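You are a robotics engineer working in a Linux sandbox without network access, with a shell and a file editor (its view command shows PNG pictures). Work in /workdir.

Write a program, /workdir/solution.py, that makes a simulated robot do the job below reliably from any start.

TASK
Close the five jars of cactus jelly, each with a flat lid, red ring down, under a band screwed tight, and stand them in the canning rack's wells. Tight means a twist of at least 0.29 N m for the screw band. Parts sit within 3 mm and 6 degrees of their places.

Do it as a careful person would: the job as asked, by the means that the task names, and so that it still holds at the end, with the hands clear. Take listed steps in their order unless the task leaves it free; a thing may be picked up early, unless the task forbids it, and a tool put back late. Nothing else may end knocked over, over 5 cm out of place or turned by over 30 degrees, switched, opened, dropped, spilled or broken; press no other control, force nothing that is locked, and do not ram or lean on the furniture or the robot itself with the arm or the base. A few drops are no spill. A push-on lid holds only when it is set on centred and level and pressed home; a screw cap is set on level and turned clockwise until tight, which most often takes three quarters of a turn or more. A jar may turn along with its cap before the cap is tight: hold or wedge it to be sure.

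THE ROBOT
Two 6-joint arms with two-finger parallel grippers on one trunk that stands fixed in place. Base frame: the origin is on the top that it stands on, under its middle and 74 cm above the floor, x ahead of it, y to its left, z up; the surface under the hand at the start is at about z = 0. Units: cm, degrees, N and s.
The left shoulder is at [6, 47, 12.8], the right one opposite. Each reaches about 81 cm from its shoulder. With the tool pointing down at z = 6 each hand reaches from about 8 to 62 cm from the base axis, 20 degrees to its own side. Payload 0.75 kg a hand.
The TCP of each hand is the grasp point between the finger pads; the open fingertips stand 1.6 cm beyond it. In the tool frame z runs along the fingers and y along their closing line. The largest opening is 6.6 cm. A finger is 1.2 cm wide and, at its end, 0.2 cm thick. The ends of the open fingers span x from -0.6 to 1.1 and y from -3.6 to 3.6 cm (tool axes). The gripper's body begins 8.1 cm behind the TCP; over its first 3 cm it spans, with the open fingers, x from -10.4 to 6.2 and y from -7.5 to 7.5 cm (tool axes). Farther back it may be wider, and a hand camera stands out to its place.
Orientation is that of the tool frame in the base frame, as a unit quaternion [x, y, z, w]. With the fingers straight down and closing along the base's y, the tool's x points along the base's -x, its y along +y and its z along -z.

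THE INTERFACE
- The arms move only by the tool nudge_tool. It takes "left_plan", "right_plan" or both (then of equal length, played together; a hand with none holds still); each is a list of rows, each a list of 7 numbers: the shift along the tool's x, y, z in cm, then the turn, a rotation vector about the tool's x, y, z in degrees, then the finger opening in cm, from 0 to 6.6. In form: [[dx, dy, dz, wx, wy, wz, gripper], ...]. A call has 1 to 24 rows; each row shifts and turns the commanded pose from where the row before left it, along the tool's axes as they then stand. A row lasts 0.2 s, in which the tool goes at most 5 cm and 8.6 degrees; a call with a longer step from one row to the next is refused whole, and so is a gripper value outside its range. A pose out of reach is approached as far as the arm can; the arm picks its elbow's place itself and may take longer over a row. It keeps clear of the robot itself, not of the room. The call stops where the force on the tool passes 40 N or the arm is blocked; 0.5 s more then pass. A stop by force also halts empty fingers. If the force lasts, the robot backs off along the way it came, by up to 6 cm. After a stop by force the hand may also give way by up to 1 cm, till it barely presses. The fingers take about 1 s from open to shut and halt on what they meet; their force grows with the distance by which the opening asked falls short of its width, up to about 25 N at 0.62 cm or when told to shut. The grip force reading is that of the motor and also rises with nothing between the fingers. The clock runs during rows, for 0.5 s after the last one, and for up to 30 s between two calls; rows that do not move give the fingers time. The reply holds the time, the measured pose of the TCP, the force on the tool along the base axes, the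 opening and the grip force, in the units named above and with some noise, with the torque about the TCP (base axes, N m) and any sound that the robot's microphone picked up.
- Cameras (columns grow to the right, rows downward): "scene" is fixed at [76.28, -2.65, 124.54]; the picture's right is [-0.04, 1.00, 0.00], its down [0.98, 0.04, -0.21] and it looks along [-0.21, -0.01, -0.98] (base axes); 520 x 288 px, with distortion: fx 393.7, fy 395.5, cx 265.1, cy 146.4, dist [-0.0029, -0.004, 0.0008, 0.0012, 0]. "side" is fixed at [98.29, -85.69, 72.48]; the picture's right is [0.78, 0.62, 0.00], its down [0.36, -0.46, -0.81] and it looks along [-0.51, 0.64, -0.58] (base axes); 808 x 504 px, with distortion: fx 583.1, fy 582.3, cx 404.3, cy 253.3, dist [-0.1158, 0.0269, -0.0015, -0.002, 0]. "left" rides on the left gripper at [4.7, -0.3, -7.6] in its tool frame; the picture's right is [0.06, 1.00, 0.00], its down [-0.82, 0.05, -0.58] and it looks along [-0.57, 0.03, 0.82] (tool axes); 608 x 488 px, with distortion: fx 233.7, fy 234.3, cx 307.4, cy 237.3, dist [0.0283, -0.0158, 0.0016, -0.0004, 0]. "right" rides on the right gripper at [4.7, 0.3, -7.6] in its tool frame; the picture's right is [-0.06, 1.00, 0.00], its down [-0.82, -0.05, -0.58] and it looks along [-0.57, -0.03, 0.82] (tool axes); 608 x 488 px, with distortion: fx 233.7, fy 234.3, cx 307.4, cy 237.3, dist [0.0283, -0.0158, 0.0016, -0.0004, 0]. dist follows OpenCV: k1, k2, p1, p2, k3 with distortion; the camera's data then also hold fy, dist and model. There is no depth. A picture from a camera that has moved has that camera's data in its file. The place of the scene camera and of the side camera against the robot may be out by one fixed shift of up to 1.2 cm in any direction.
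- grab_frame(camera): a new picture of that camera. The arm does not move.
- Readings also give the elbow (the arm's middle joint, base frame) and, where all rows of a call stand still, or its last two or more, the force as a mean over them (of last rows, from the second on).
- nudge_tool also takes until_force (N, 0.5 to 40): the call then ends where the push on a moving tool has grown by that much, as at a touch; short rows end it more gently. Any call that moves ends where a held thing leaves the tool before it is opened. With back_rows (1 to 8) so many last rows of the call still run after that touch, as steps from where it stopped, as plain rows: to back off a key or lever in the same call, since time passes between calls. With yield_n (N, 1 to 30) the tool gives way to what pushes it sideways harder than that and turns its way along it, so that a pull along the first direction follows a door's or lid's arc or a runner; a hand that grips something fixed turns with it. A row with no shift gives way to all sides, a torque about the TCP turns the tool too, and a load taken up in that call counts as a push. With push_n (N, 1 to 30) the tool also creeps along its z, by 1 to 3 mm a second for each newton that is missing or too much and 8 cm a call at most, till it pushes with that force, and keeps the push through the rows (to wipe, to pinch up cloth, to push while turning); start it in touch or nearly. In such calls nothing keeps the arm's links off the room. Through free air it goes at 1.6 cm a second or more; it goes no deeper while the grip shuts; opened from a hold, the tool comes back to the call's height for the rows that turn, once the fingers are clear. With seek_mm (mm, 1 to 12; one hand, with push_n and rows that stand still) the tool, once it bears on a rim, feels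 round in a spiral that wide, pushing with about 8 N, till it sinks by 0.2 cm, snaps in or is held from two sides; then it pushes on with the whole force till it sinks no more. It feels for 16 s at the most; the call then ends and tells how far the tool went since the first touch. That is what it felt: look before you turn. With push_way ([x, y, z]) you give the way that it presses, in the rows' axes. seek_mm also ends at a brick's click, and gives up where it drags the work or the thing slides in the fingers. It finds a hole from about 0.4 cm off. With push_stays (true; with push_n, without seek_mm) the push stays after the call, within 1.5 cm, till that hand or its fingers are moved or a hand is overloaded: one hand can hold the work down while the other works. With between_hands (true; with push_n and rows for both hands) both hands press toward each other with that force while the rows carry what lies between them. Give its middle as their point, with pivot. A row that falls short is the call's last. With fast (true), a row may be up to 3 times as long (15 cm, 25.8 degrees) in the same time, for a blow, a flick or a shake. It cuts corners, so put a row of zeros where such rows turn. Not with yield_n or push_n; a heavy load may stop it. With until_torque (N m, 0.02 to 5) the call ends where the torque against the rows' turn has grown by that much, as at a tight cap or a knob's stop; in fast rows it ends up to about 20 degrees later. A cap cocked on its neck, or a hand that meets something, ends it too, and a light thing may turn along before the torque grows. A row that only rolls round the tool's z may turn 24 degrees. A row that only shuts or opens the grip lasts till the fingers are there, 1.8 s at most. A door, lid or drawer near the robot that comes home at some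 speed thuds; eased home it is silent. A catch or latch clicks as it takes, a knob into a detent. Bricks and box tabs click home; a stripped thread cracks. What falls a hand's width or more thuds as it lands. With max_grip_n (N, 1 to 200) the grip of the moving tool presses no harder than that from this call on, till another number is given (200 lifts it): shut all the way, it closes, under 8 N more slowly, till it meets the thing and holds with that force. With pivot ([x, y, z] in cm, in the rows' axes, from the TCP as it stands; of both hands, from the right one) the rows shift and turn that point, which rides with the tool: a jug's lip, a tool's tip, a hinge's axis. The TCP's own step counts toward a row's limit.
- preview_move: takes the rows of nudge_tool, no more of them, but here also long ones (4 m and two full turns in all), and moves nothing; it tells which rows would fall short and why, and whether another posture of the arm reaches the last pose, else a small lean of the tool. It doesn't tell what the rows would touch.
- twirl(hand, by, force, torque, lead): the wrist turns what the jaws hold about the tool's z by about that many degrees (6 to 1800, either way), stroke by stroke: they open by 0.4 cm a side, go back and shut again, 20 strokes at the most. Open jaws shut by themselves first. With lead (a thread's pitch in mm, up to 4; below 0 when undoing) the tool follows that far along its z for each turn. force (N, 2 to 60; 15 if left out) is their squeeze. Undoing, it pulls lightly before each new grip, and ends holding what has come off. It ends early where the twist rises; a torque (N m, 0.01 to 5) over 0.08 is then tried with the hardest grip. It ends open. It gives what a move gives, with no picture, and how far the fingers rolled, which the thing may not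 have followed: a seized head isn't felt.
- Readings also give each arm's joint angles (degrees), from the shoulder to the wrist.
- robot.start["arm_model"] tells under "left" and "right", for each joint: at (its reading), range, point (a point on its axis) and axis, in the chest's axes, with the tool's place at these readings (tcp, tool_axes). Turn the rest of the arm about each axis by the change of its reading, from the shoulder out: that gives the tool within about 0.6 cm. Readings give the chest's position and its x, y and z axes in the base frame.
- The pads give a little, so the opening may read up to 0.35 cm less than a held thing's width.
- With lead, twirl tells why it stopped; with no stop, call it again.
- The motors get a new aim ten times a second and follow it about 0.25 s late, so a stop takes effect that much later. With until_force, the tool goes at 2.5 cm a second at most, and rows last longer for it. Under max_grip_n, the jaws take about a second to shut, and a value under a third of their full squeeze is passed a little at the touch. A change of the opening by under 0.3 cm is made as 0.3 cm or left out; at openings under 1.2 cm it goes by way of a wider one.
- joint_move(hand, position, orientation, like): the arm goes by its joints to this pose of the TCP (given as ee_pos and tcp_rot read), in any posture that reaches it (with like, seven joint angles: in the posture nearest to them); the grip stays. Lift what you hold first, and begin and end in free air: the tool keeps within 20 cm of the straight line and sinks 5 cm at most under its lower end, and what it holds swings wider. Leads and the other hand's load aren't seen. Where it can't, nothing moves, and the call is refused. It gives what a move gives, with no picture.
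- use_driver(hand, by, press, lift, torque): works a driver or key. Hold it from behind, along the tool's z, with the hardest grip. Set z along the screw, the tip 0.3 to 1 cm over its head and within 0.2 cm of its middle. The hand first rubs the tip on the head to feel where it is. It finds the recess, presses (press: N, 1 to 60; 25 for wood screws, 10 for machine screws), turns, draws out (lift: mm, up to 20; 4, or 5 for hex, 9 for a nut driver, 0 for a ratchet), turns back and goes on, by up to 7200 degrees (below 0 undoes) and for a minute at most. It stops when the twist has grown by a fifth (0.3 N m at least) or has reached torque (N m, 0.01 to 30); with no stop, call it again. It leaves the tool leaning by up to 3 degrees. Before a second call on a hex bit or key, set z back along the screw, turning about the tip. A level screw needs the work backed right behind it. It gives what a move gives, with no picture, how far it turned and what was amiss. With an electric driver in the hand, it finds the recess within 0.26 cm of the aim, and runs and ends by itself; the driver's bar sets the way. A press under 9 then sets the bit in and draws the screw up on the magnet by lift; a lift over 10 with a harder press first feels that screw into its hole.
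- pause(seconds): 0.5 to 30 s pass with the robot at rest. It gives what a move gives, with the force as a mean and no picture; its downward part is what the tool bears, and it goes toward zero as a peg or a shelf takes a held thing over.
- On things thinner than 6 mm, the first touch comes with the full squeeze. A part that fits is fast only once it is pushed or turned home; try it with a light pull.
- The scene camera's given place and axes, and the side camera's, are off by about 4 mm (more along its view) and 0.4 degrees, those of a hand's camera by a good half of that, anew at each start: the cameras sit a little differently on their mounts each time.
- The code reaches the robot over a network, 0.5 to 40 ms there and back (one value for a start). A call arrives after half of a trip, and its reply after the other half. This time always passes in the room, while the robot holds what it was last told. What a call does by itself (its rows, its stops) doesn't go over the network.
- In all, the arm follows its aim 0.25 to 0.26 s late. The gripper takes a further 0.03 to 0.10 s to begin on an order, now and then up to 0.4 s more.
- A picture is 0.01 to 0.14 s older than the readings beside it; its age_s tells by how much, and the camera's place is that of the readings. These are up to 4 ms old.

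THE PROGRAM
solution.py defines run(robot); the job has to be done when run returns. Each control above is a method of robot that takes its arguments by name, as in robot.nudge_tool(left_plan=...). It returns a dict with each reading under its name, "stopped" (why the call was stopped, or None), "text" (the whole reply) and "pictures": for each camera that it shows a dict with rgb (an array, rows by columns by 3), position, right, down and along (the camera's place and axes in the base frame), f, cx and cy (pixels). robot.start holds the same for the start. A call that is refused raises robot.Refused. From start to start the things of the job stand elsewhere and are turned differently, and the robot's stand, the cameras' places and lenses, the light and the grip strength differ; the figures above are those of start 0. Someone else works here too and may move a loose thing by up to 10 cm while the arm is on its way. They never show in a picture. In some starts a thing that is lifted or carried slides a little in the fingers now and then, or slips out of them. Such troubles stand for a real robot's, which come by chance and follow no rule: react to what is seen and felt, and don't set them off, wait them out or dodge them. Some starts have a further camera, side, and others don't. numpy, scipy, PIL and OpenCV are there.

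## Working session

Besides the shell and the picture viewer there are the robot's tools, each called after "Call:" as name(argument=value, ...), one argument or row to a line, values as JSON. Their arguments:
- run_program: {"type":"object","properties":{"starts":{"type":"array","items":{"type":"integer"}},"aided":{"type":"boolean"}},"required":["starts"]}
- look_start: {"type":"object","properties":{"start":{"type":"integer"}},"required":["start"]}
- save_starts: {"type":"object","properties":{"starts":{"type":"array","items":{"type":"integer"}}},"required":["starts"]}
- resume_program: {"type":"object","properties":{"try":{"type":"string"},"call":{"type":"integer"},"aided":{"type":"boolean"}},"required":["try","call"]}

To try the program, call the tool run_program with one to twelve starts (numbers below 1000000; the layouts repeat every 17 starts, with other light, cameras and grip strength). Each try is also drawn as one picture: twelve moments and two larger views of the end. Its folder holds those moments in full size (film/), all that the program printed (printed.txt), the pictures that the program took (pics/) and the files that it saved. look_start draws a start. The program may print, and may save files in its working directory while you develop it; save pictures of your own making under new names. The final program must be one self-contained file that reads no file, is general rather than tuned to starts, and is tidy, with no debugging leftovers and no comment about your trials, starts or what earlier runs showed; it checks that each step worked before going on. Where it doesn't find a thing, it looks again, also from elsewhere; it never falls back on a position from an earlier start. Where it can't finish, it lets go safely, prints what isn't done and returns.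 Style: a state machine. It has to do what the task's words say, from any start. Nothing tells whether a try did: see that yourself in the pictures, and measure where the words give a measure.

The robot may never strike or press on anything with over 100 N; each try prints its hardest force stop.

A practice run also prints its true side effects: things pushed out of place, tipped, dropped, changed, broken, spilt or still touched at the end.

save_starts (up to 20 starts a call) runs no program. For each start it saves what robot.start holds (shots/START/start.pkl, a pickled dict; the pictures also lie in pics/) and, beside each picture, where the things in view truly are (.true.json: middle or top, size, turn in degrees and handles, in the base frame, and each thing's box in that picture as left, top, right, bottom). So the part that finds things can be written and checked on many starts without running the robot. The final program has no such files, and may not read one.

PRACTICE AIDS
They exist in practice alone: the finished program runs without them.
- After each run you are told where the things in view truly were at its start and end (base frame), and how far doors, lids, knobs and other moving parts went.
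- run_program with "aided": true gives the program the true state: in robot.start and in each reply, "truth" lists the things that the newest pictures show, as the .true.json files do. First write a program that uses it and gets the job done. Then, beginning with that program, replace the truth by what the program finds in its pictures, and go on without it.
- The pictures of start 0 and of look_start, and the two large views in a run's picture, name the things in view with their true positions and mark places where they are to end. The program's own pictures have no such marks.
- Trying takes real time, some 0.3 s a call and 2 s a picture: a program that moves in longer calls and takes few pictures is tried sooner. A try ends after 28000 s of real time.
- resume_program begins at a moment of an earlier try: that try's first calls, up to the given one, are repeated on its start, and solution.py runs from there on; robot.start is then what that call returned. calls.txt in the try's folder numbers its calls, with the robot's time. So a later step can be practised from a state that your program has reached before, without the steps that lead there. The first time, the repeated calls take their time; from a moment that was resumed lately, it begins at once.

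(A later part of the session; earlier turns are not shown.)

```bash
cd /workdir && sed -n 500,712p src/f_job.py
```

```text
        before = jar  # DEV
        jar = seen(arm.look(), 1.0)
        log("moved", (jar.middle - before.middle) @ turn(UP, bearing(jar.normal)), wrap(bearing(jar.normal) - bearing(before.normal)))  # DEV
        spin = swing(grip.ahead, jar.normal)
        for stop, step, exact in zip(grip.stops[1:], (0.7, 0.35, 0.35, 0.35, 0.35), (0.06, 0.06, 0.12, None, None)):
            arm.put(BLADE, jar.centre + stop, grip.r, step=step, exact=exact)
            log("at", (arm.pose[0] + arm.pose[1] @ BLADE - jar.centre - stop) @ turn(UP, bearing(jar.normal)), arm.read("contact_force"), arm.q)  # DEV
            found = locate_lying(arm.look(), jar.kind, jar.middle, bearing(jar.normal), self.room.floor(jar.middle), 1.0)  # DEV
            log("    sees", (found.middle - jar.middle) @ turn(UP, bearing(jar.normal)), "%.1f q %.2f %.2f" % (wrap(bearing(found.normal) - bearing(jar.normal)), found.quality, found.shown))  # DEV
            tell(self, "    ", jar)  # DEV
        if arm.fingers(5.0) < 5.9:
            raise Trouble("the fingers have missed the lying jar")
        log("w", arm.width, arm.read("finger_force"))  # DEV
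        tell(self, "gripped", jar, True)  # DEV
        self.room.forget(jar)
        self.work = self.work or Work(jar.middle)
        arm.hold(Part("closed jar" if self.work.strokes else "jar", jar.centre, jar.normal), JAR_WEIGHT)
        arm.shift(3 * UP, step=0.6)
        return partial(self.bring_jar, arm)

    def upend(self, arm, spot):
        """Sets a jar that is held across the fingers on the edge of its foot, and lets it swivel upright round that edge."""
        def grips(_):
            for pitch, off in itertools.product((56, 62, 50), YAWS):
                grip = Grip(BLADE, -BODY_GRIP * UP, attitude(arm.facing(spot) + off, pitch))
                edge, slant = 3.0 * grip.ahead - height * UP, angle_between(grip.r @ held.normal, UP)
                arc = [edge + turn(grip.r[:, 1], slant * k / 3) @ (grip.offset - edge) for k in (3, 2, 1, 0)]
                grip.stops = [arc[0] + 2.5 * UP, *arc, arc[-1] + 3.3 * grip.r[:, 2], arc[-1] + 3.3 * grip.r[:, 2] + 7.5 * UP]
                yield grip

        held, height = arm.held, BULK[arm.held.kind][1]
        jar = Part(held.kind, spot + height * UP)
        with arm.unladen():
            grip = self.best_grip(arm, [jar], grips)[1]
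        above, *arc, beyond_it, clear = jar.centre + grip.stops
        arm.travel(BLADE, above, grip.r, exact=0.2)
        tell(self, "slanted", arm.carried, True)  # DEV
        arm.put(BLADE, arc[0] - 0.3 * UP, step=0.35, learn=False)
        arm.load = 0.0
        arm.fingers(5.0, force=SWIVEL_SQUEEZE)
        for at in arc[1:]:
            arm.put(BLADE, at - 0.2 * UP, step=0.3, learn=False)
            log("swivel", arm.pose[0] + arm.pose[1] @ BLADE - at, arm.read("contact_force"), arm.width, arm.read("finger_force"))  # DEV
            tell(self, "swivel", jar, True)  # DEV
        arm.let_go()
        self.place_work(spot)
        arm.put(BLADE, beyond_it, step=0.4, learn=False)
        arm.put(BLADE, clear, step=0.6)
        tell(self, "upright", jar, True)  # DEV

    def take_jar(self):
        arm = self.make_way_for(self.right)
        rooms = {pitch: min(self.room_to_deliver(arm, self.station, pitch), BERTH) for pitch in (45, 40, 50, 55, 60)}
        pitches = sorted(rooms, key=lambda pitch: -rooms[pitch])[:3]

        def grips(jar):
            return [grip for pitch in pitches for grip in neck_grips(arm.facing(jar.centre) + self.change, pitch)]

        arm.open()
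        jar = self.best_grip(arm, self.waiting_jars(), grips)[0]
        shot = arm.view(jar.centre, 18, 22, yaw=self.change)
        self.notice(shot, ("jar",))
        jar, grip = self.best_grip(arm, [self.examine(shot, self.room.at(jar))], grips)
        arm.travel(WAIST, jar.centre - 2 * grip.ahead + 4 * UP, grip.r, exact=0.15)
        jar = self.examine(arm.look(), jar, 1.2)
        arm.put(WAIST, jar.centre + 1.7 * UP, step=0.7, exact=0.06)
        arm.put(WAIST, jar.centre + 0.3 * UP, step=0.35, exact=0.1)
        arm.put(WAIST, jar.centre + grip.offset, step=0.3)
        log("at", arm.pose[0] + arm.pose[1] @ WAIST - jar.centre - grip.offset, arm.read("contact_force"))  # DEV
        if arm.fingers(5.0) < 5.8:
            raise Trouble("the fingers have missed the jar's neck")
        self.room.forget(jar)
        self.work = Work(jar.centre)
        arm.hold(Part("jar", jar.centre), JAR_WEIGHT)
        arm.shift(3 * UP, step=1.0)
        self.check_hold(arm)
        return partial(self.bring_jar, arm)

    def bring_jar(self, arm, back=False):
        """Stands a jar on the station, or back on the board where the right hand can't take it there."""
        across = arm.held.normal[2] > -0.2
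        back = arm is self.right and (back or across or self.work.strokes)
        spot = self.free_spot(arm) if back else self.station
        if across:
            self.upend(arm, spot)
        else:
            self.set_down(arm, spot)
        if not back and not self.work.strokes:
            self.setbacks = 0
        return self.next_step

    # ------------------------------------------------------------ closing it

    def inspect_station(self):
        """Sees how far the jar in work has got, and whether the last part sits right."""
        arm, jar = self.make_way_for(self.left), self.work
        if not arm.held:
            arm.open()
        top, shot = self.top_of_work(arm)
        off = apart(top.centre, jar.centre)
        if off > 3:
            self.place_work(top.centre)
            return self.next_step
        rise = top.centre[2] - jar.centre[2]
        if KINDS.index(top.kind) > KINDS.index(jar.top):
            self.setbacks = 0
        jar.top, held = top.kind, arm.held and arm.held.kind
        if top.kind == "jar":
            jar.centre = top.centre
            return {None: self.take_lid, "lid": self.set_lid}.get(held, self.put_aside)
        if top.kind == "lid":
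            if rise < 0.3 and off < 0.8:
                jar.centre, off = at_height(top.centre, jar.centre[2]), 0.0
            if off < 0.3 and top.lean < 4:
                return {None: self.take_band, "band": self.set_band}.get(held, self.put_aside)
            return self.put_aside if held else partial(self.take_lid, top)
        if held:
            return self.put_aside
        bare = colour_shares(shot, top.centre, top.normal, [0.6, 1.4, 2.1])[0] > 0.3
        if not jar.strokes and (bare or top.lean > 6 or off > 0.8):
            return partial(self.take_band, top)
        jar.centre = at_height(top.centre, jar.centre[2])
        jar.tight = jar.tight and rise < 0.75
        return self.inspect_closed_jar if jar.tight else partial(self.tighten, top)

    def choose(self, kind, part, grips):
        """The given part, or else the loose one nearest to the station, and a grip on it."""
        self.make_way_for(self.left).open()
        if part is None and not self.loose(kind):
            self.search(self.left)
        parts = [part] if part else sorted(self.loose(kind), key=lambda part: apart(part.centre, self.station))
        return self.best_grip(self.left, parts, grips, self.under(part))

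    def under(self, part):
        """The jar that a part lies on, if any."""
        return [self.work] if part and self.work and apart(part.centre, self.work.centre) < 4 else []

    def recheck(self, part, reach=2.5):
        """Looks at a lid or band from where the hand is. One that lies on the jar is not a loose part."""
        shot = self.left.look()
        if self.under(part):
            found = locate_tilted(shot, locate(shot, part.kind, part.centre, part.normal, 1.2, 0.8, 8.0))
            return found if seen_well(found) else part
        return self.examine(shot, part, reach)

    def take_lid(self, lid=None):
        def grips(lid):
            """A lid that lies askew on the jar is best taken along the way that it has strayed."""
            normal, height = lid.normal if lid.lean > 4 else UP, max(lid.centre[2] - self.room.floor(lid.centre), 0.36)
            if self.under(lid):
                strayed = wrap(2 * (bearing(self.work.centre - lid.centre) - arm.facing(lid.centre))) / 2
                yield from itertools.islice(lid_grips(arm.facing(lid.centre) + strayed, normal, 0.8), 4)
            yield from lid_grips(arm.facing(lid.centre) + self.change, normal, 0.36 if self.under(lid) else height)

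        arm = self.left
        lid, grip = self.choose("lid", lid, grips)
        arm.travel(HEEL, lid.centre + 3.2 * UP, grip.r)
        lid = self.recheck(lid)
        grip = self.best_grip(arm, [lid], grips, self.under(lid))[1]
        at, beyond_it = lid.centre + grip.offset, 1.7 * unit(cross(grip.r[:, 1], lid.normal))
        arm.put(HEEL, at + beyond_it + 1.6 * UP, grip.r, step=1.0, exact=0.1)
        arm.put(HEEL, at + beyond_it, step=0.5, exact=0.1)
        arm.put(HEEL, at, step=0.4)
        log("at", arm.pose[0] + arm.pose[1] @ HEEL - at, arm.read("contact_force"))  # DEV
        if arm.fingers(5.6, force=LID_SQUEEZE) < 6.0:
            log("w", arm.width)  # DEV
            raise Trouble("the fingers have missed the lid")
        self.room.forget(lid)
        arm.hold(lid)
        arm.shift(3 * UP, step=1.0)
        if 1.2 < lid.centre[2] - self.room.floor(lid.centre) < 2.2:
            self.room.learn(Part("puck", lid.foot))
        self.check_hold(arm)
        return self.set_lid if self.work else self.next_step

    def over_jar(self, kind):
        """Brings the held part over the jar, and measures both; the jar shows a top of this kind."""
        arm, top = self.left, self.work.centre
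        r = self.carrying_attitude(arm, top)
        ahead = 1.5 if kind == "lid" else 5.0 - 0.115 * angle_between(r[:, 2], -UP)
        arm.travel(arm.held.centre, top + 4.2 * UP + ahead * cross(r[:, 1], UP), r, exact=0.2)
        expected = top + (kind == "lid") * LID_RISE * UP
        found = locate(self.check_hold(arm), kind, expected, UP, 1.0, 0.4, 2.0)
        log("under it", found.centre - top, "q %.2f %.2f" % (found.quality, found.shown))  # DEV
        if found.quality < 0.42 or found.shown < 0.12 or abs(found.centre[2] - expected[2]) > 0.35:
            raise Trouble("the jar is not where it was")
        self.work.centre = at_height(found.centre, top[2])

    def lower_on_jar(self, height, above, beside=0.0):
        """Levels the held part a little above the jar, and lowers it till its top is this much higher than the rim."""
        arm, top = self.left, self.work.centre + beside + height * UP
        arm.put(arm.held.centre, top + (above + 0.5) * UP, levelled(arm.aim[1], arm.held), step=0.8)
        arm.put(arm.held.centre, top + above * UP, step=0.25, exact=0.05)
        log("above", arm.carried.centre - top - above * UP)  # DEV
        arm.put(arm.held.centre, top, step=0.3, learn=False)
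        log("lowered", arm.carried.centre - top, arm.read("contact_force"))  # DEV

    def set_lid(self):
        arm = self.left
        self.over_jar("jar")
        self.lower_on_jar(LID_RISE + 0.1, 1.4)
        self.leave(arm)
        return self.inspect_station

    def take_band(self, band=None, then=None):
        def grips(band):
            return band_grips(arm.facing(band.centre) + self.change, band.normal)

        arm = self.left
        band, grip = self.choose("band", band, grips)
        arm.travel(PAD, band.centre + 4.5 * UP + 0.5 * grip.ahead, grip.r)
        band = self.recheck(band)
        arm.opening = 2.6
```

```bash
cd /workdir && cat src/e_room.py src/d_find.py src/z_dev.py; cat e12.py dv.sh
```

```text
# ---------------------------------------------------------------- the fixtures

CARD_SIZE, CARD_LEAN = (30.4, 42.0), 28.0
MAT_SIZE, MAT_TOP = (32.8, 40.2), 1.0
BOARD_SIZE = (33.0, 27.6)
RACK_RADIUS, RACK_FLOOR = 12.3, 0.8
WELLS, WELL_CIRCLE, WELL_HEIGHT = 5, 8.33, 3.65


class Spot:
    """Where a fixture stands and how it is turned."""

    def __init__(self, x, y, yaw=0.0, quality=0.0):
        self.origin, self.yaw, self.axes, self.quality = np.array([x, y, 0.0]), yaw, turn(UP, yaw), quality

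    def world(self, points):
        return np.asarray(points, float) @ self.axes.T + self.origin

    def local(self, points):
        return (np.asarray(points, float) - self.origin) @ self.axes

    def inside(self, point, extent):
        """How far a point lies inside the fixture's edge."""
        return float(np.min(np.array(extent) / 2 - np.abs(self.local(point)[:2])))


def frame_outline(length, width):
    """Points round a rectangle and the outward way at each."""
    run = np.linspace(-0.46, 0.46, 16)[:, None]
    sides = [(sign * a * depth / 2 + run * b * breadth, sign * a + 0 * run)
             for a, b, depth, breadth in ((EX, EY, length, width), (EY, EX, width, length)) for sign in (1, -1)]
    return np.vstack([side[0] for side in sides]), np.vstack([side[1] for side in sides])


def outline(name):
    if name == "rack":
        return RACK_RADIUS * spokes(UP, 48) + RACK_FLOOR * UP, spokes(UP, 48)
    if name == "card":
        points, outward = frame_outline(*CARD_SIZE)
        lean, low = turn(EY, 90 - CARD_LEAN), points[:, 0] > -0.15 * CARD_SIZE[0]
        return (points[low] - CARD_SIZE[0] / 2 * EX) @ lean.T, outward[low] @ lean.T
    points, outward = frame_outline(*(MAT_SIZE if name == "mat" else BOARD_SIZE))
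    return points + MAT_TOP * UP, outward


def fit_outline(shot, name, middle, spans):
    """Finds a pale fixture on the wooden top, by the step in colour round it; spans are x, y and turn."""
    points, outward = outline(name)
    r, g, b = np.moveaxis(cv2.GaussianBlur(shot.image, (0, 0), 0.8), 2, 0)
    warmth = np.where((r + g + b > 130) & (shot.clear > 0), (r - b + 2 * (r - g)) / (r + g + b + 30), np.nan)
    best, spans = np.array(middle, float), np.array(spans, float)
    for step in (1.2, 0.4, 0.15):
        steps = np.array([step, step, 2.5 * step])
        xs, ys, yaws = (at + gap * np.arange(-(span // gap), span // gap + 1) for at, span, gap in zip(best, spans, steps))
        places, found = np.array(list(itertools.product(xs, ys, [0.0])))[:, None], []
        for yaw in yaws:
            inner, outer = (shot.pick(warmth, shot.project(places + (points + side * (0.3 + step / 2) * outward) @ turn(UP, yaw).T))
                            for side in (-1, 1))
            score = np.mean(np.tanh(np.nan_to_num(outer - inner) / 0.05), 1)
            found.append((score.max(), *places[score.argmax(), 0, :2], yaw))
        quality, *best = max(found)
        spans = np.minimum(spans, 1.5 * steps)
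    return Spot(*best, quality)


def wells_of(rack):
    return [rack.world(WELL_CIRCLE * heading(72.0 * k) + WELL_HEIGHT * UP) for k in range(WELLS)]


def find_rack(shot, guess, span):
    """The rack's place by its plate, and its turn by its rings; of the five like turns, the nearest to the guess."""
    x, y = fit_outline(shot, "rack", (*guess.origin[:2], 0.0), (span, span, 0.0)).origin[:2]
    shifts = np.array(list(itertools.product(range(-6, 7, 2), repeat=2)))

    def rings_show(rack):
        drawn = [edge_pixels(shot, edge, well, UP, 40)[1:3] for well in wells_of(rack) for edge in EDGES["well"]]
        pixels, outward = np.concatenate(drawn, axis=1)
        strength = np.maximum(shot.edge_strength(pixels[:, None] + shifts, outward, GREY, 0, 1.4), 0)
        return np.sum(shot.shows(pixels[:, None] + shifts) * strength / (strength + 4), 0).max()

    return max((Spot(x, y, guess.yaw + yaw) for yaw in np.arange(-36, 36, 1.5)), key=rings_show)


def wells_in(shot, rack, numbers=range(WELLS)):
    """The rings that a picture shows well, by their numbers."""
    seen = {k: locate(shot, "well", wells_of(rack)[k], UP, 0.8, 0.5, 1.0) for k in numbers}
    return {k: well for k, well in seen.items() if well.quality > 0.38 and well.shown > 0.5}


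def rack_through(centres, weights, guess):
    """The rack whose wells lie nearest to these centres; a single well leaves its turn as guessed."""
    numbers = list(centres)
    given = np.array([centres[k][:2] for k in numbers])

    def misfit(x):
        gaps = (np.array(wells_of(Spot(*x)))[numbers, :2] - given) * np.array(weights)[:, None]
        return np.r_[gaps.ravel(), 0.02 * (x[2] - guess.yaw)]

    return Spot(*least_squares(misfit, [*guess.origin[:2], guess.yaw], loss="soft_l1", f_scale=0.06).x)


class Room:
    """The fixtures and the loose parts as they were last seen."""

    def __init__(self):
        self.parts = []
        self.card = self.mat = self.board = self.rack = None

    def fit(self, scene, feet):
        """Finds the fixtures. The plates under the arms' feet tell where the scene camera truly is."""
        self.card = fit_outline(scene, "card", (28, -5, 0), (14, 16, 24))
        masked = scene.copy()
        self.hide_card(masked)
        scene.origin = scene.origin + camera_error(masked, *plate_edges(feet), (7, 5, 3, 2, 1.5))[0]
        self.card = fit_outline(scene, "card", (*self.card.origin[:2], self.card.yaw), (2.5, 2.5, 3))
        self.mat = fit_outline(scene, "mat", (52, 28, 0), (14, 14, 15))
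        self.board = fit_outline(scene, "board", (52, -40, 0), (14, 14, 15))
        self.rack = fit_outline(scene, "rack", (50, -5, 0), (20, 20, 0))

    def floor(self, point):
        """The height of the surface under a point."""
        if max(self.mat.inside(point, MAT_SIZE), self.board.inside(point, BOARD_SIZE)) > 0:
            return MAT_TOP
        return RACK_FLOOR if apart(point, self.rack.origin) < RACK_RADIUS else 0.0

    def card_distance(self, points):
        half = np.array([*CARD_SIZE, 1.0]) / 2
        return beyond(np.abs(self.card.local(points) @ turn(EY, 90 - CARD_LEAN) + half * [1, 0, 1]) - half).min()

    def distance(self, points, spare=()):
        """The least distance of these points from the card, the rack and the parts, but for the spared ones."""
        card = self.card_distance(points)
        gaps = [min(card, 5 * card)]
        gaps += [part.distance(points).min() for part in self.parts if part not in spare]
        if self.rack not in spare:
            gaps.append(Part("rack", at_height(self.rack.origin, BULK["rack"][1])).distance(points).min())
        return float(min(gaps))

    def hide_card(self, shot):
        """Its drawings of bands and jars are not to be taken for parts."""
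        face = box((-CARD_SIZE[0], 0), np.array([-0.5, 0.5]) * CARD_SIZE[1], (0, 0))
        shot.hide_ahead(self.card.world(face @ turn(EY, 90 - CARD_LEAN).T), 2)

    def of_kind(self, *kinds):
        return [part for part in self.parts if part.kind in kinds]

    def at(self, part):
        """What is now known to be in a part's place."""
        return next((known for known in self.of_kind(part.kind) if apart(known.centre, part.centre) < 3.5), part)

    def forget(self, *parts):
        self.parts = [part for part in self.parts if part not in parts]

    def learn(self, part):
        """Takes note of a part, in place of whatever was known to be there."""
        self.forget(*[known for known in self.parts if apart(known.middle, part.middle) < 3.5])
        self.parts.append(part)
        return part


# ---------------------------------------------------------------- finding the parts

USUAL_TOP = {"lid": 2.58, "band": 2.65, "jar": 10.6}


def kind_by_colour(shot, centre, normal=UP):
    red, _, grey = colour_shares(shot, centre, normal, [0.6, 1.4, 2.1])
    _, gold_rim, grey_rim = colour_shares(shot, centre, normal, [3.0, 3.2, 3.4])
    if gold_rim > 0.35:
        return "band"
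    if red > 0.15:
        return "jar"
    return "lid" if min(grey, grey_rim) > 0.5 else None


def parts_in(shot, kinds, height, rough=False):
    """The parts of these kinds that a picture shows with their tops near a height. Rough, while its tilt is unknown."""
    found = []
    for centre, score in zip(*round_things(shot, height, 36)):
        kind, distance = kind_by_colour(shot, centre), size(centre - shot.origin)
        if score > 0.45 and kind in kinds:
            part = locate(shot, kind, centre, UP, 1.0, 0.1 * distance if rough else 1.6, 8.0)
            part = part if rough or distance > 30 else locate_tilted(shot, part)
            if part.quality > (0.48 if kind == "jar" else 0.35) and part.shown > 0.4:
                found.append(part)
    return found


def mouth_shows(shot, jar):
    """A jar's mouth has a pale rim or a golden band, while the wood shows through its foot."""
    out, closed = spokes(jar.normal, 36), jar.kind == "lying closed jar"
    back, radius = (0.85, 3.55) if closed else (0.27, 3.2)
    r, g, b = shot.colours((jar.centre - back * jar.normal + radius * out)[out @ unit(shot.origin - jar.centre) > 0.4]).T
    return np.median(1 - b / (1.6 * g + 6) if closed else b / (r + 15)) if len(r) > 2 else 0.7


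def locate_lying(shot, kind, middle, yaw, floor, reach):
    """Fits a jar that lies on its side, by its middle and the heading of its mouth."""
    radius, height = BULK[kind]
    for reach, deep, lean in ((reach, 0.6, 10.0), (0.5, 0.1, 3.0), (0.0, 0.1, 3.0)):
        jar = locate(shot, kind, middle + height / 2 * heading(yaw), heading(yaw), reach, deep, lean)
        middle, yaw = on_plane(shot, jar.middle, floor + radius), bearing(jar.normal)
    return Part(kind, middle + height / 2 * heading(yaw), heading(yaw), jar.quality, jar.shown)


def lying_jars_in(shot, kind, floor):
    """Patches of jelly are tried as jars on their sides, turned every way. floor gives the height under a point."""
    points, pixels = ground_plan(shot, BULK[kind][0], 26, 2)
    jelly = cv2.GaussianBlur(np.float32(jelly_share(shot.pick(shot.image, pixels)) > 0.8) * shot.shows(pixels), (0, 0), 6)
    found = []
    for middle in points[(jelly == cv2.dilate(jelly, np.ones((13, 13)))) & (jelly > 0.2)]:
        fits = [locate_lying(shot, kind, middle, yaw, floor(middle), 3.5) for yaw in range(0, 360, 20)]
        jar = max(fits, key=lambda fit: fit.quality * fit.shown)
        ways = [jar, locate_lying(shot, kind, jar.middle, bearing(-jar.normal), floor(middle), 0.6)]
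        found.append(max(ways, key=lambda way: mouth_shows(shot, way) + 0.3 * way.quality))
    return [jar for jar in found if jar.quality > 0.43 and jar.shown > 0.55]


def on_plane(shot, point, height):
    """Where the line of sight through a point meets a level plane."""
    way = point - shot.origin
    return shot.origin + way * (height - shot.origin[2]) / way[2]


def adjust(arm, shots, kinds):
    """Calibrates an arm by pictures of the parts as they lie."""
    places = {}
    for rough in (True, False):
        arm.model.sightings = []
        for shot in shots:
            arm.place(shot)
            for part in parts_in(shot, kinds, USUAL_TOP[kinds[0]], rough):
                at = on_plane(shot, part.centre, USUAL_TOP[part.kind])
                near = [key for key in places if key[0] == part.kind and apart(places[key], at) < 4.5]
                if part.shown > 0.6 and size(at - shot.origin) < (33 if rough else 38):
                    arm.note(shot, near[0] if near else (part.kind, at.tobytes()), [np.nan, np.nan, at[2]], part)
            if rough and arm.model.sightings:
                places = arm.model.calibrate()
    if len(arm.model.sightings) < 6:
        raise Trouble(f"the {arm.hand} camera sees too few parts to be calibrated")
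    arm.model.calibrate()
import pickle, time, glob as _glob  # DEV
np.set_printoptions(precision=2, suppress=True, linewidth=200)  # DEV
RESUME, STOP, T0, LINK, SHOTS = None, None, time.time(), [None], []  # DEV
NAMES = {"lid": "flat lid", "band": "screw band", "jar": "jelly jar", "closed jar": "screw band", "lying jar": "jelly jar", "lying closed jar": "jelly jar"}  # DEV
def log(*a):  # DEV
    with open("log.txt", "a") as f: _print(LINK[0].count if LINK[0] else 0, *a, file=f)  # DEV
import builtins; _print = builtins.print  # DEV
def print(*a):  # DEV
    log(*a)  # DEV
    if not str(a[0]).startswith("  !"): _print(LINK[0].count if LINK[0] else 0, *a)  # DEV
def keep(arm, shot):  # DEV
    SHOTS.append((arm.link.count, arm.hand, shot.origin, shot.axes, shot.tool, shot.q, arm.width, shot.focal, shot.middle, shot.dist, arm.held and (arm.held.kind, arm.held.centre, arm.held.normal)))  # DEV
    pickle.dump(SHOTS, open("shots.pkl", "wb"))  # DEV
def nearest_true(link, name, at):  # DEV
    return min([t for t in link.truth or [] if t["name"] == name], key=lambda t: size(np.array(t["centre"]) - at), default=None)  # DEV
def tell(job, tag, part, fresh=False):  # DEV
    text = ""  # DEV
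    if fresh and job.link.truth: job.link.call("grab_frame", camera="scene")  # DEV
    mid = part.centre - part.normal * {"lid": 0.18, "band": 0.83, "jar": 4.8, "lying jar": 4.8, "lying closed jar": 5.22, "closed jar": 0.83}[part.kind]  # DEV
    t = nearest_true(job.link, NAMES[part.kind], mid)  # DEV
    if t: text = "| true %s d %s tilt %s" % (t["centre"], mid - t["centre"], t["tilt"])  # DEV
    log(tag, part.kind, part.centre, "lean %.1f q %.2f %.2f" % (part.lean, part.quality, part.shown), text)  # DEV
def angles(stroke):  # DEV
    link = stroke.arm.link  # DEV
    if not link.truth or not WATCH: return ""  # DEV
    link.call("grab_frame", camera="side" if "side" in WATCH else "scene")  # DEV
    j, b = nearest_true(link, "jelly jar", stroke.centre), nearest_true(link, "screw band", stroke.centre)  # DEV
    return "jar %s %s band %s %s" % (j["centre"], j["yaw"], b["centre"], b["yaw"])  # DEV
WATCH = ""  # DEV
def checkpoint(job, state):  # DEV
    LINK[0] = job.link  # DEV
    name = getattr(state, "func", state).__name__  # DEV
    log("==", name, "t %.0f real %.0f" % (job.link.reading["t"], time.time() - T0))  # DEV
    robot, reading = job.link.robot, job.link.reading  # DEV
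    plays = [a.__dict__.pop("play", None) for a in (job.left, job.right)]  # DEV
    job.link.robot, job.link.reading = None, {k: v for k, v in reading.items() if k != "pictures"}  # DEV
    known = [a.known for a in (job.left, job.right)]  # DEV
    job.left.known = job.right.known = (None, None)  # DEV
    pickle.dump((job, state), open("state_%d.pkl" % job.link.count, "wb"))  # DEV
    job.link.robot, job.link.reading = robot, reading  # DEV
    for a, play in zip((job.left, job.right), plays): a.__dict__.update({"play": play} if play else {})  # DEV
    if STOP and STOP(job, name): raise SystemExit  # DEV
def dev_run(robot):  # DEV
    if not RESUME: return run(robot)  # DEV
    job, state = pickle.load(open(sorted(_glob.glob("/workdir/runs/%s*/state_%d.pkl" % RESUME))[0], "rb"))  # DEV
    job.link.robot, job.link.truth = robot, robot.start.get("truth")  # DEV
    if EDIT: state = EDIT(job) or state  # DEV
    job.run(state)  # DEV
EDIT, HALT, PROBES = None, False, None  # DEV
def trace(job, arm, kind):  # DEV
    inner = arm.play  # DEV
    def play(rows, **options):  # DEV
        inner(rows, **options)  # DEV
        F, (p, r) = arm.read("contact_force"), arm.pose  # DEV
        job.link.call("grab_frame", camera=arm.hand)  # DEV
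        t = nearest_true(job.link, NAMES[kind], p)  # DEV
        log("   ~ corner", p + r @ HEEL, "F", F, "w", arm.width, arm.read("finger_force"), "rows", len(rows), t and (t["centre"], t["tilt"]), [u["centre"] for u in job.link.truth if "rack" in u["name"]])  # DEV
    arm.play = play  # DEV
import lib
orig=lib.Job.next_step
def next_step(self):
    if self.loose("lying jar"):
        self.had=True
        return lib.partial(self.stand_up,self.loose("lying jar")[0])
    if getattr(self,'had',False):
        return None
    return orig(self)
lib.Job.next_step=next_step
grips=lib.lying_grips
def foot_first(jar):
    G=list(grips(jar)); return sorted(G,key=lambda g:(g.stops[0]-g.offset)@jar.normal>0)
lib.lying_grips=foot_first
#!/bin/bash
# dv.sh [resume-run call] [STOP] [extra code] : writes the development stub
cat > /workdir/solution.py <<EOT
import sys; sys.path.insert(0,'/workdir')
import lib
from lib import *
lib.RESUME=$([ -n "$1" ] && [ "$1" != - ] && echo "('$1',$2)" || echo None)
lib.STOP=${3:-None}
$(printf "%b" "$4")
def run(robot):
    try: lib.dev_run(robot)
    except SystemExit: pass
EOT
cd /workdir && python -c "import runpy; runpy.run_path(\"solution.py\"); print(\"stub ok\")"
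```

```bash
cd /workdir && sed -n 262,284p src/f_job.py; cat src/c_arm.py
```

```text
                tell(self, "top", top)  # DEV
                return top, shot
        jar.lost = True
        raise Trouble("the jar in work is not seen")

    def place_work(self, at, lost=False):
        """Takes note of where the jar in work stands. An open one that is off the mat is to be fetched anew."""
        jar = self.work
        jar.centre, jar.lost = at_height(at, self.room.floor(at) + JAR_HEIGHT), lost
        self.room.forget(jar)
        self.room.parts.append(jar)
        if jar.top == "jar" and not lost and self.room.mat.inside(at, MAT_SIZE) < 2.5:
            self.work = None

    # ------------------------------------------------------------ planning

    def room_for(self, arm, part, grip, spare=()):
        """How much room an arm has in a grip, and on the last bit of the way to it."""
        postures = [arm.posture(grip.point, part.centre + stop, grip.r) for stop in grip.stops]
        return min(-np.inf if q is None else min(arm.room_at(q, (part, *spare)), arm.ease(q)) for q in postures)

    def best_grip(self, arm, parts, grips, spare=(), enough=0.75 * BERTH):
        """The first of these parts and its grips that has enough room, or else the one with the most."""


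# ---------------------------------------------------------------- the arms

OPEN = 6.6
JOINTS = [0, 1, 3, 4, 5, 6]
BACKLASH = np.array([0.25, 0.2, 0.56, 0.1, 0.16, 0.33])
SOFTNESS = np.array([0.23, 0.23, 0.25, 0.0, 0.0, 0.0])  # degrees per N m
# How far off the readings may be: joint zeros (degrees), the arm's foot, the tool's place (cm) and its turn.
ERROR_SPREAD = np.array([1.5, 0.6, 0.6, 3.0, 3.0, 3.0, 1.0, 0.4, 0.5, 0.3, 0.3, 0.3, 0.4, 0.4, 0.4])


# The hand's bulk in the tool frame: rail, mount, camera and wrist, and one finger counted from its pad.
PALM = np.vstack([box((-2.5, 2.5), (-7.5, 7.5), (-8.1, -11.1)), box((-10.4, -6.0), (-2.2, 2.2), (-8.0, -12.0)),
                  box((3.2, 6.2), (-1.8, 1.8), (-7.6, -11.0)), box((-2.5, 2.5), (-2.5, 2.5), (-11.1, -22.5))])
FINGER = np.vstack([box((-2.0, 2.35), (0.75, 4.3), (-5.6, -8.0)), *(
    np.linspace(tip, root, 8) for tip, root in (([TIP_BACK, TIP_THICK, TIP_Z], [2.3, 3.3, -5.4]), ([TIP_BACK, 0, TIP_Z], [2.3, 0.7, -5.4]),
                                               ([TIP_FRONT, 0, TIP_Z], [-2.3, 0.6, -4.4]), ([TIP_FRONT, TIP_THICK, TIP_Z], [-2.3, 2.6, -5.4])))])
# The links' undersides, from their joints: toward the next joint, along the joint's axis, and up.
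UPPER_ARM = np.vstack([box((12.0, 30.0), (-2.2, 2.2), (-1.4, -1.4), 1.2), box((28.3, 28.3), (-4.7, 4.7), (-7.6, -1.4), 1.2)]) @ turn(EY, 11.3)
FOREARM = np.vstack([box((0.0, 6.0), (-5.1, 5.1), (-1.7, -1.7), 1.5), box((7.5, 30.0), (-2.4, 2.4), (-2.2, -2.2), 1.6)])
BERTH = 2.0  # the room that the arms like to keep round them
LEAST_BEND = 32.0  # a straighter elbow is hard to steer


class Link:
    """The robot and its newest readings."""

    def __init__(self, robot):
        self.robot, self.reading = robot, robot.start
        self.count = 0  # DEV
        self.truth = robot.start.get("truth")  # DEV

    def call(self, name, **arguments):
        self.count += 1  # DEV
        try:
            reply = getattr(self.robot, name)(**arguments)
        except self.robot.Refused as refusal:
            raise Trouble(f"the robot refused a call ({refusal})") from refusal
        if "left_ee_pos" in reply:
            self.reading = reply
        self.truth = reply.get("truth") or self.truth  # DEV
        return reply


class Linkage:
    """An arm's kinematics, and the errors of its readings as far as its camera has shown them."""

    def __init__(self, start, hand):
        model, chest, origin = start["arm_model"][hand], np.array(start["chest axes"]).T, start["chest position"]
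        self.zero, self.limits = np.array(model["at"])[JOINTS], np.array(model["range"])[JOINTS]
        self.points = np.array(model["point"])[JOINTS] @ chest.T + origin
        self.axes = unit(np.array(model["axis"])[JOINTS] @ chest.T)
        u, _, v = np.linalg.svd(chest @ np.array(model["tool_axes"]).T)
        self.tool = chest @ model["tcp"] + origin, u @ v
        self.error = np.zeros(len(ERROR_SPREAD))
        self.sightings = []

    def chain(self, q):
        """The tool's pose as it is read at these angles, and each joint's place and axis."""
        rotation, shift, points, axes = np.eye(3), np.zeros(3), [], []
        for point, axis, angle in zip(self.points, self.axes, q - self.zero):
            points.append(rotation @ point + shift)
            axes.append(rotation @ axis)
            joint = turn(axis, angle)
            rotation, shift = rotation @ joint, shift + rotation @ (point - joint @ point)
        return rotation @ self.tool[0] + shift, rotation @ self.tool[1], np.array(points), np.array(axes)

    def true_chain(self, q):
        p, r, points, axes = self.chain(q + self.error[:6])
        foot, shift, twist = self.error[6:].reshape(3, 3)
        return p + foot + r @ shift, r @ to_matrix(twist), points + foot, axes

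    @staticmethod
    def jacobian(point, points, axes):
        return np.vstack([cross(axes, point - points).T * RADIAN, axes.T])

    def angles(self, reading, hand):
        """The joint angles, refined by the finer readings of the tool and the elbow."""
        rough = np.array(reading[hand + "_joint angles"])[JOINTS]
        p, r, points, axes = self.chain(rough)
        elbow = self.jacobian(points[2], points, axes)[:3] * [1, 1, 0, 0, 0, 0]
        seen = Rotation.from_quat(reading[hand + "_tcp_rot"]).as_matrix()
        misfit = np.r_[reading[hand + "_ee_pos"] - p, to_vector(seen @ r.T), reading[hand + "_elbow"] - points[2]]
        weight = 1 / np.repeat([0.01, 0.04, 0.015, 0.04, 0.04], 3)
        rows = np.vstack([self.jacobian(p, points, axes), elbow, np.eye(6)]) * weight[:, None]
        return rough + np.linalg.lstsq(rows, np.r_[misfit, np.zeros(6)] * weight, rcond=None)[0]

    def solve(self, p, r, q, point=np.zeros(3)):
        """Angles near q for a true pose, and the miss. Where wrist or elbow get straight, it turns round the tool's point."""
        q, goal = np.array(q, float), p + r @ point
        weight = np.array([120, 120, 120, 5, 5, 0.5])
        for _ in range(40):
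            at, axes_now, points, axes = self.true_chain(q)
            at = at + axes_now @ point
            misfit = np.r_[goal - at, to_vector(r @ axes_now.T)]
            calm = np.eye(6)[3] * max(np.cos(q[4] * RADIAN), 0) ** 16 / 6
            bend = np.eye(6)[2] * 4.0 * (q[2] < LEAST_BEND)
            rows = np.vstack([self.jacobian(at, points, axes) * weight[:, None], calm, bend, 0.02 * np.eye(6)])
            step = np.linalg.lstsq(rows, np.r_[misfit * weight, -calm @ q, bend @ (LEAST_BEND - q), np.zeros(6)], rcond=None)[0]
            q = np.clip(q + step / max(1, np.abs(step).max() / 15), *(self.limits + [3, -3]).T)
            if np.abs(step).max() < 0.005:
                break
        return q, size(misfit * [1, 1, 1, 0.1, 0.1, 0.02])

    def calibrate(self):
        """Finds the errors under which all sightings of each part agree, with level tops at their places as far as known."""
        known = dict(sighting[1:3] for sighting in self.sightings)
        keys, count, places = list(known), len(self.error), {}
        expected, spread = np.concatenate(list(known.values())), np.tile([0.5, 0.5, 0.1], len(keys))
        given = ~np.isnan(expected)
        for slack in (10.0, 4.0, 2.0, 2.0, 2.0):
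            chains = {q: self.true_chain(np.array(q)) for q in {sighting[0] for sighting in self.sightings}}
            basis, rows, misfits = np.eye(count + 3 * len(keys)), [], []
            for q, key, _, eye, centre, normal in self.sightings:
                p, r, points, axes = chains[q]
                at, up, sight, column = p + r @ centre, r @ normal, r @ (centre - eye), count + 3 * keys.index(key)
                row, weight = np.zeros((5, len(basis))), np.eye(5) / 0.05
                row[:3, :count] = np.c_[self.jacobian(at, points, axes)[:3], np.eye(3), r, cross(r.T, at - p).T * RADIAN]
                row[3:, :count] = np.c_[cross(axes, up).T, np.zeros((3, 6)), cross(r.T, up).T][:2] * RADIAN
                row[:3, column:column + 3] = -np.eye(3)
                far = max(size(sight), 15)
                weight[:3, :3] = np.vstack([spokes(unit(sight), 4)[:2] / (0.0025 * far), unit(sight) / (0.0007 * far ** 2)])
                rows.append(weight @ row)
                misfits.append(weight @ np.r_[places.setdefault(key, at) - at, -up[:2]])
            rows = np.vstack([*rows, (basis[count:] / spread[:, None])[given]])
            misfits = np.concatenate([*misfits, ((expected - np.concatenate([places[key] for key in keys])) / spread)[given]])
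            weighted, prior = rows.T / (1 + (misfits / slack) ** 2), basis[:count] / ERROR_SPREAD[:, None]
            step = np.linalg.solve(weighted @ rows + prior.T @ prior, weighted @ misfits - prior.T @ (self.error / ERROR_SPREAD))
            self.error = self.error + step[:count]
            places = {key: places[key] + shift for key, shift in zip(keys, step[count:].reshape(-1, 3))}
        self.fitness = np.median(np.abs(misfits[:5 * len(self.sightings)].reshape(-1, 5)), 0)  # DEV
        return places


class Arm:
    """Moves one hand by true poses, making up for the joints' friction, and takes its pictures."""
    slipped = False  # DEV

    def __init__(self, link, hand, room):
        self.link, self.hand, self.room, self.model = link, hand, room, Linkage(link.robot.start, hand)
        self.shoulder, self.opening, self.load, self.held = self.model.points[1], OPEN, 0.0, None
        self.known, self.camera_errors = (None, None), []
        self.astray = self.slipped = False
        self.restart()

    def read(self, name):
        return np.array(self.link.reading[f"{self.hand}_{name}"])

    @property
    def q(self):
        if self.known[0] is not self.link.reading:
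            self.known = self.link.reading, self.model.angles(self.link.reading, self.hand)
        return self.known[1]

    @property
    def pose(self):
        return self.model.true_chain(self.q)[:2]

    @property
    def width(self):
        return float(self.read("gripper_width"))

    @property
    def carried(self):
        return self.held.moved(*self.pose)

    @property
    def gripping(self):
        return not self.slipped and self.width > max(self.opening + 0.08, 0.3)

    def touches(self, part):
        """Whether both fingers bear on a part that is given in the tool frame."""
        face = np.vstack([np.linspace([x, 0, TIP_Z], [1.9 * x - 0.5, 0.16, 0], 4) for x in (TIP_FRONT, 0.4, TIP_BACK)])
        return all(-1.3 < part.distance((face + EY * self.width / 2) * [1, side, 1]).min() < 0.35 for side in (1, -1))

    def hold(self, part, load=0.0):
        p, r = self.pose
        self.held, self.load, self.slipped = part.moved(-r.T @ p, r.T), load, False

    @contextmanager
    def unladen(self):
        """For plans that are to leave what is held out of account."""
        held, self.held = self.held, None
        try:
            yield
        finally:
            self.held = held

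    def restart(self):
        """After a stop the robot's command is where the tool stands."""
        self.command, self.bias, self.aim, self.anchor = self.model.chain(self.q)[:2], np.zeros(6), self.pose, PAD

    def facing(self, p):
        return bearing(np.asarray(p) - self.shoulder)

    def play(self, rows, **options):
        for first in range(0, len(rows), 24):
            plan = [[float(v) for v in row] for row in rows[first:first + 24]]
            reply = self.link.call("nudge_tool", **{self.hand + "_plan": plan}, **options)
            self.astray = self.astray or any("out of reach" in name for name in reply)
            if any("out of reach" in name for name in reply): print("  !", self.link.count, [v for k, v in reply.items() if "reach" in k])  # DEV
            if reply["stopped"]: print("  ! stop", self.link.count, [l for l in reply["text"].split("\n") if l.startswith(self.hand + "_") and l[len(self.hand) + 1] in "ecg" or ":" not in l[:22]], len(plan))  # DEV
            if reply["stopped"]:
                self.slipped = self.slipped or "left the tool" in reply["stopped"]
                self.restart()
                raise Trouble(reply["stopped"].split(";")[0])

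    def send(self, commands):
        """Commands one set of joint angles after the other."""
        rows = []
        for command in commands:
            (p0, r0), (p, r) = self.command, self.model.chain(command)[:2]
            spin = to_vector(r0.T @ r)
            n = int(max(1, np.ceil(size(p - p0) / 4.9), np.ceil(size(spin) / 8.5)))
            rows += [[*((r0 @ to_matrix(spin * i / n)).T @ (p - p0) / n), *(spin / n), self.opening] for i in range(n)]
            self.command = p, r
        self.play(rows)

    def lead(self, q, way, push=0.0):
        """How far the joints' command has to be ahead for them to move this way and push down with this force."""
        p, r, points, axes = self.model.chain(q)
        levers = [self.model.jacobian(at, points, axes)[2] / RADIAN / 100 for at in (p, points[2], points[4], p - 10 * r[:, 2])]
        torque = levers[0] * (self.load - push)
        burden = np.eye(6)[1] * (sum(levers[1:]) + 0.12 * torque)
        sag = 1.25 * burden + 0.9 * np.eye(6)[1] + SOFTNESS * torque * [1, 0.35, 1, 1, 1, 1]
        return self.bias + sag + way * (BACKLASH + 0.5 * np.abs(burden))

    def track(self, path, learn=True):
        """Follows joint angles; each joint is led by its backlash, in the way that it is moving."""
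        path = np.vstack([self.q, path])
        ways = np.clip(np.diff(path, axis=0) * (len(path) - 1) / 0.06, -1, 1)
        commands = [q + self.lead(q, way) for q, way in zip(path, np.vstack([ways[0], ways]))]
        self.send(commands[int(len(ways) == 1):])
        if learn:
            miss = path[-1] - self.q
            self.bias = np.clip(self.bias + (abs(ways[-1]) > 0.9) * np.where(abs(miss) > 0.25, 0.8, 0.5) * miss, -2.5, 2.5)

    def line(self, q, point, at, r, step, spin_step=6.0):
        """The postures that take a point of the tool from where it is in a posture straight to a place."""
        p0, r0 = self.model.true_chain(q)[:2]
        spin, first, path = to_vector(r0.T @ r), p0 + r0 @ point, []
        n = int(max(1, np.ceil(size(at - first) / step), np.ceil(size(spin) / spin_step)))
        for share in np.arange(1, n + 1) / n:
            axes = r0 @ to_matrix(spin * share)
            q, miss = self.model.solve(first + share * (at - first) - axes @ point, axes, q, point)
            if miss > (1.2 if share == 1 else 2.0):
                raise Trouble(f"the {self.hand} hand does not reach {at.round()}")
            path.append(q)
        return path

    def put(self, point, at, r=None, step=2.0, spin_step=6.0, exact=None, learn=True):
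        """Takes a point of the tool straight to a place, and to within exact cm if that is given."""
        r = self.aim[1] if r is None else r
        self.track(self.line(self.q, point, at, r, step, spin_step), learn)
        self.aim, self.anchor = (at - r @ point, r), point
        if exact:
            self.settle(point, exact)

    def room_along(self, point, poses, spare):
        """The least room and ease on straight lines from here through these places and attitudes."""
        path = [self.q]
        try:
            for at, r in poses:
                path += self.line(path[-1], point, at, r, 2.5, 8.0)
        except Trouble:
            return -np.inf
        return min(min(self.room_at(q, spare), self.ease(q)) for q in path[1:])

    def shift(self, by, **options):
        self.put(self.anchor, self.aim[0] + self.aim[1] @ self.anchor + by, **options)

    def settle(self, point, exact):
        """Trims the pose with as few joints as will do, since each joint that moves lands a little off."""
        weight, before = 1 / np.repeat([0.03, 0.4], 3), np.inf
        for _ in range(5):
            p, r, points, axes = self.model.true_chain(self.q)
            goal_p, goal_r = self.model.true_chain(self.model.solve(*self.aim, self.q, point)[0])[:2]
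            misfit = np.r_[goal_p + goal_r @ point - p - r @ point, to_vector(goal_r @ r.T)]
            if size(misfit[:3]) < exact and size(misfit[3:]) < 1 or size(misfit[:3]) > max(0.3, 0.85 * before):
                return
            before, choices = size(misfit[:3]), []
            for base, shoulder, elbow, roll in itertools.product((0, 1), repeat=4):
                rows = self.model.jacobian(p + r @ point, points, axes) * weight[:, None] * [base, shoulder, elbow, 1, 1, roll]
                step = np.linalg.solve(rows.T @ rows + 0.3 * np.eye(6), rows.T @ (misfit * weight))
                cost = size(rows @ step - misfit * weight) ** 2 + size(0.08 * rows) ** 2 + 0.3 * step @ step
                choices.append((cost, step))
            self.track([self.q + min(choices, key=lambda choice: choice[0])[1]])

    def posture(self, point, at, r, near=None):
        """Joint angles, with elbow and wrist both bent, that put a point of the tool at a place; None if there are none."""
        if near is None:
            base = self.model.zero[0] + self.model.axes[0, 2] * (self.facing(at) - self.facing(self.model.tool[0]))
            near = [base, 10, 80, 0, max(90 - angle_between(r[:, 2], -UP), 45), 0]
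        q, miss = self.model.solve(at - r @ point, r, near, point)
        return q if miss < 0.25 and q[4] > 8 else None

    @staticmethod
    def ease(q):
        """How far a posture is from a straight elbow, a straight wrist and the end of the roll, on the scale of room."""
        return min(0.1 * (q[2] - 28), 0.13 * (q[4] - 6), 0.1 * (169 - abs(q[5])))

    def bulk(self, q):
        """Points that fill the arm's links, the hand and what it holds."""
        p, r, points, axes = self.model.true_chain(q)
        finger, elbow = FINGER + [0, self.opening / 2, 0], points[2] + (self.shoulder - points[1]) / 2
        tool = np.vstack([PALM, finger, finger * [1, -1, 1], *([self.held.outline()] if self.held else [])])
        links = [start + shape @ np.array([unit(end - start), axes[1], cross(unit(end - start), axes[1])])
                 for start, end, shape in ((self.shoulder, elbow, UPPER_ARM), (elbow, points[4], FOREARM))]
        return np.vstack([p + tool @ r.T, *links])

    def room_at(self, q, spare=()):
        if q is None:
            return -np.inf
        points, mount = self.bulk(q), Part("arm's foot", self.shoulder + 4 * UP)
        return min(self.room.distance(points, spare), mount.distance(points[:len(PALM)]).min())

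    def raised(self, q, level):
        """The posture lifted till the hand is above a level, and drawn in as far as keeps the elbow bent and off the card."""
        (p, r), rise = self.model.true_chain(q)[:2], level - self.bulk(q)[:-len(UPPER_ARM) - len(FOREARM), 2].min()
        wanted, options = min(self.room.card_distance(self.bulk(q)) - 0.1, BERTH), [(-np.inf, q)]
        for pull in (0.0, 0.3, 0.6, 1.0) if rise > 0 else ():
            lifted = self.posture(np.zeros(3), p + rise * (UP - pull * heading(self.facing(p))), r, q)
            if lifted is not None:
                options.append((min(self.room.card_distance(self.bulk(lifted)), wanted), lifted))
                if options[-1][0] == wanted:
                    break
        return max(options, key=lambda option: option[0])[1]

    def stages(self, q0, q1, step):
        """Into how many steps of this length the move between two postures falls."""
        (p0, r0), (p1, r1) = self.model.true_chain(q0)[:2], self.model.true_chain(q1)[:2]
        spin = max(size(to_vector(r0.T @ r1)), np.abs(q1 - q0).max())
        return int(np.ceil(max(size(p1 - p0) / step, spin / (1.8 * step))))

    def route(self, start, goal, spare):
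        """The lowest way between two postures that has room, as the postures at its corners."""
        routes = []
        for level in (0.0, 4.0, 6.2, 9.0, 13.2, 17.0, 22.0, 29.0):
            corners = [start, self.raised(start, level), self.raised(goal, level), goal]
            path = np.vstack([np.linspace(a, b, self.stages(a, b, 2.5) + 1) for a, b in zip(corners, corners[1:])])
            gaps = np.array([self.room_at(q, spare) for q in path])
            steps = 0.3 * np.arange(len(path)) - 0.3
            wanted = np.minimum(BERTH, np.minimum(gaps[0] + steps, gaps[-1] + steps[::-1]))
            routes.append((np.min(gaps - wanted), corners))
            if routes[-1][0] >= 0:
                break
        spare_room, corners = max(routes, key=lambda route: route[0])
        if spare_room < 0: print("  ! tight route", self.hand, round(spare_room, 2))  # DEV
        if spare_room < -BERTH:
            raise Trouble(f"there is no free way for the {self.hand} arm")
        return corners

    def travel(self, point, at, r, spare=(), exact=None):
        """Takes a point of the tool to a place, round what is in the way, starting and stopping gently."""
        goal = self.posture(point, at, r)
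        if goal is None:
            raise Trouble(f"the {self.hand} hand does not reach {at.round()}")
        if self.astray:
            self.astray = False
            self.link.call("joint_move", hand=self.hand, position=self.read("ee_pos").tolist(),
                           orientation=self.read("tcp_rot").tolist(), like=self.read("joint angles").tolist())
            self.restart()
        corners = self.route(self.q, goal, spare)
        for a, b in zip(corners, corners[1:]):
            count = self.stages(a, b, 2.0 if self.load else 3.5)
            stops = np.linspace(a, b, int(np.ceil(count / 19)) + 1)
            for first, last in zip(stops, stops[1:]):
                speeds = np.r_[0.3, 0.7, np.ones(int(np.ceil(count / (len(stops) - 1))) - 1), 0.6, 0.25]
                self.track(first + np.outer(np.cumsum(speeds) / speeds.sum(), last - first))
        self.aim, self.anchor = (at - r @ point, r), point
        if exact:
            self.settle(point, exact)

    def try_view(self, place, distance, pitch, roll=0.0, yaw=0.0, study_fingers=False):
        """A picture of a place from this distance; the hand leans and turns otherwise where it must."""
        aside = np.copysign(0.5 * distance + 1.5, -self.held.centre[1] - 1) if self.held else 0.0
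        point = np.array([4.7 - 0.14 * distance, aside, 0.99 * distance - 7.6])
        for off, more in itertools.product((0, 20, -20), (0, 7, 14, -7, 21, 28, -14, 35, 42, -21)):
            r = attitude(self.facing(place) + yaw + off, pitch + more, roll)
            if self.room_at(self.posture(point, place, r)) > 0.5 * BERTH:
                self.travel(point, place, r)
                shot = self.look(study_fingers)
                if self.held:
                    shot.hide(self.carried.outline(), 4)
                return shot

    def view(self, place, *pose, **options):
        shot = self.try_view(place, *pose, **options)
        if not shot:
            raise Trouble(f"the {self.hand} camera gets no view of {place.round()}")
        return shot

    def park(self):
        """Draws the hand back above the arm's own side of the top."""
        at = at_height(self.shoulder, 24.0) + 30.0 * EX
        if size(self.pose[0] - at) > 5:
            self.travel(PAD, at, attitude(0.0, 15.0))

    def fingers(self, *openings, force=200.0):
        self.opening = openings[-1]
        self.play([[0, 0, 0, 0, 0, 0, opening] for opening in openings], max_grip_n=force)
        return self.width

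    def open(self):
        """The gripper leaves out small changes, so from a light grip it opens by way of a narrower aim."""
        for detour, force in (([], 200.0), ([OPEN - 0.5], 4.0), ([OPEN - 0.5], 200.0)):
            if self.opening < OPEN or self.width < OPEN - 0.06 or self.read("finger_force") > 2.5:
                self.fingers(*detour, OPEN, force=force)

    def let_go(self, opening=OPEN):
        self.held, self.load = None, 0.0
        if opening < OPEN:
            self.fingers(opening)
        else:
            self.open()

    def withdraw(self):
        """Lifts the hand off whatever it was at."""
        p, r = self.aim = self.pose
        if not self.held:
            self.let_go(OPEN if self.opening > 3 else 2.6)
        if p[2] < 15 or self.room_at(self.q) < 1:
            ways = [[(p + r @ WAIST + 4.5 * UP, turn(r[:, 1], -more) @ r)] for more in (0, 5, 10)]
            way = max(ways, key=lambda way: min(self.room_along(WAIST, way, [self.room.rack, *self.room.parts]), 0.8))
            with suppress(Trouble):
                self.put(WAIST, *way[0], step=0.7, learn=False)

    def release(self):
        """The last resort: what is held is lowered till it touches, and let go."""
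        with suppress(Trouble):
            if self.held:
                down = 2.0 * self.pose[1][2]
                self.play([[*-down, 0, 0, 0, self.opening]] * int(self.pose[0][2] / 2), until_force=15.0)
        with suppress(Trouble):
            self.let_go(OPEN if self.opening > 3 else 2.6)
            self.play([[0, 0, -2.0, 0, 0, 0, self.opening]] * 3)

    def look(self, study_fingers=False):
        """A picture of the hand camera, placed in the true frame."""
        shot = Shot(self.link.call("grab_frame", camera=self.hand)["pictures"][self.hand])
        p, r = self.model.chain(self.q)[:2]
        shot.move(-r.T @ p, r.T)
        shot.q = self.q
        if study_fingers:
            self.camera_errors.append(camera_error(shot, *finger_edges(self.width), (14, 9, 5, 3, 2)))
        best = sorted(self.camera_errors, key=lambda error: -error[1])[:5]
        shot.origin = shot.origin + (np.median([error[0] for error in best], 0) if best else 0)
        shot.hide_fingers(np.zeros(3), np.eye(3), self.width)
        shot.tool = np.zeros(3), np.eye(3)
        self.place(shot)
        keep(self, shot)  # DEV
        return shot

    def place(self, shot):
        """Puts a shot where the newest calibration has it."""
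        (p0, r0), (p, r) = shot.tool, self.model.true_chain(shot.q)[:2]
        shot.move(p - r @ r0.T @ p0, r @ r0.T)
        shot.tool = p, r

    def note(self, shot, key, place, seen):
        p, r = shot.tool
        self.model.sightings.append((tuple(shot.q), key, place, (shot.origin - p) @ r, (seen.centre - p) @ r, seen.normal @ r))
```

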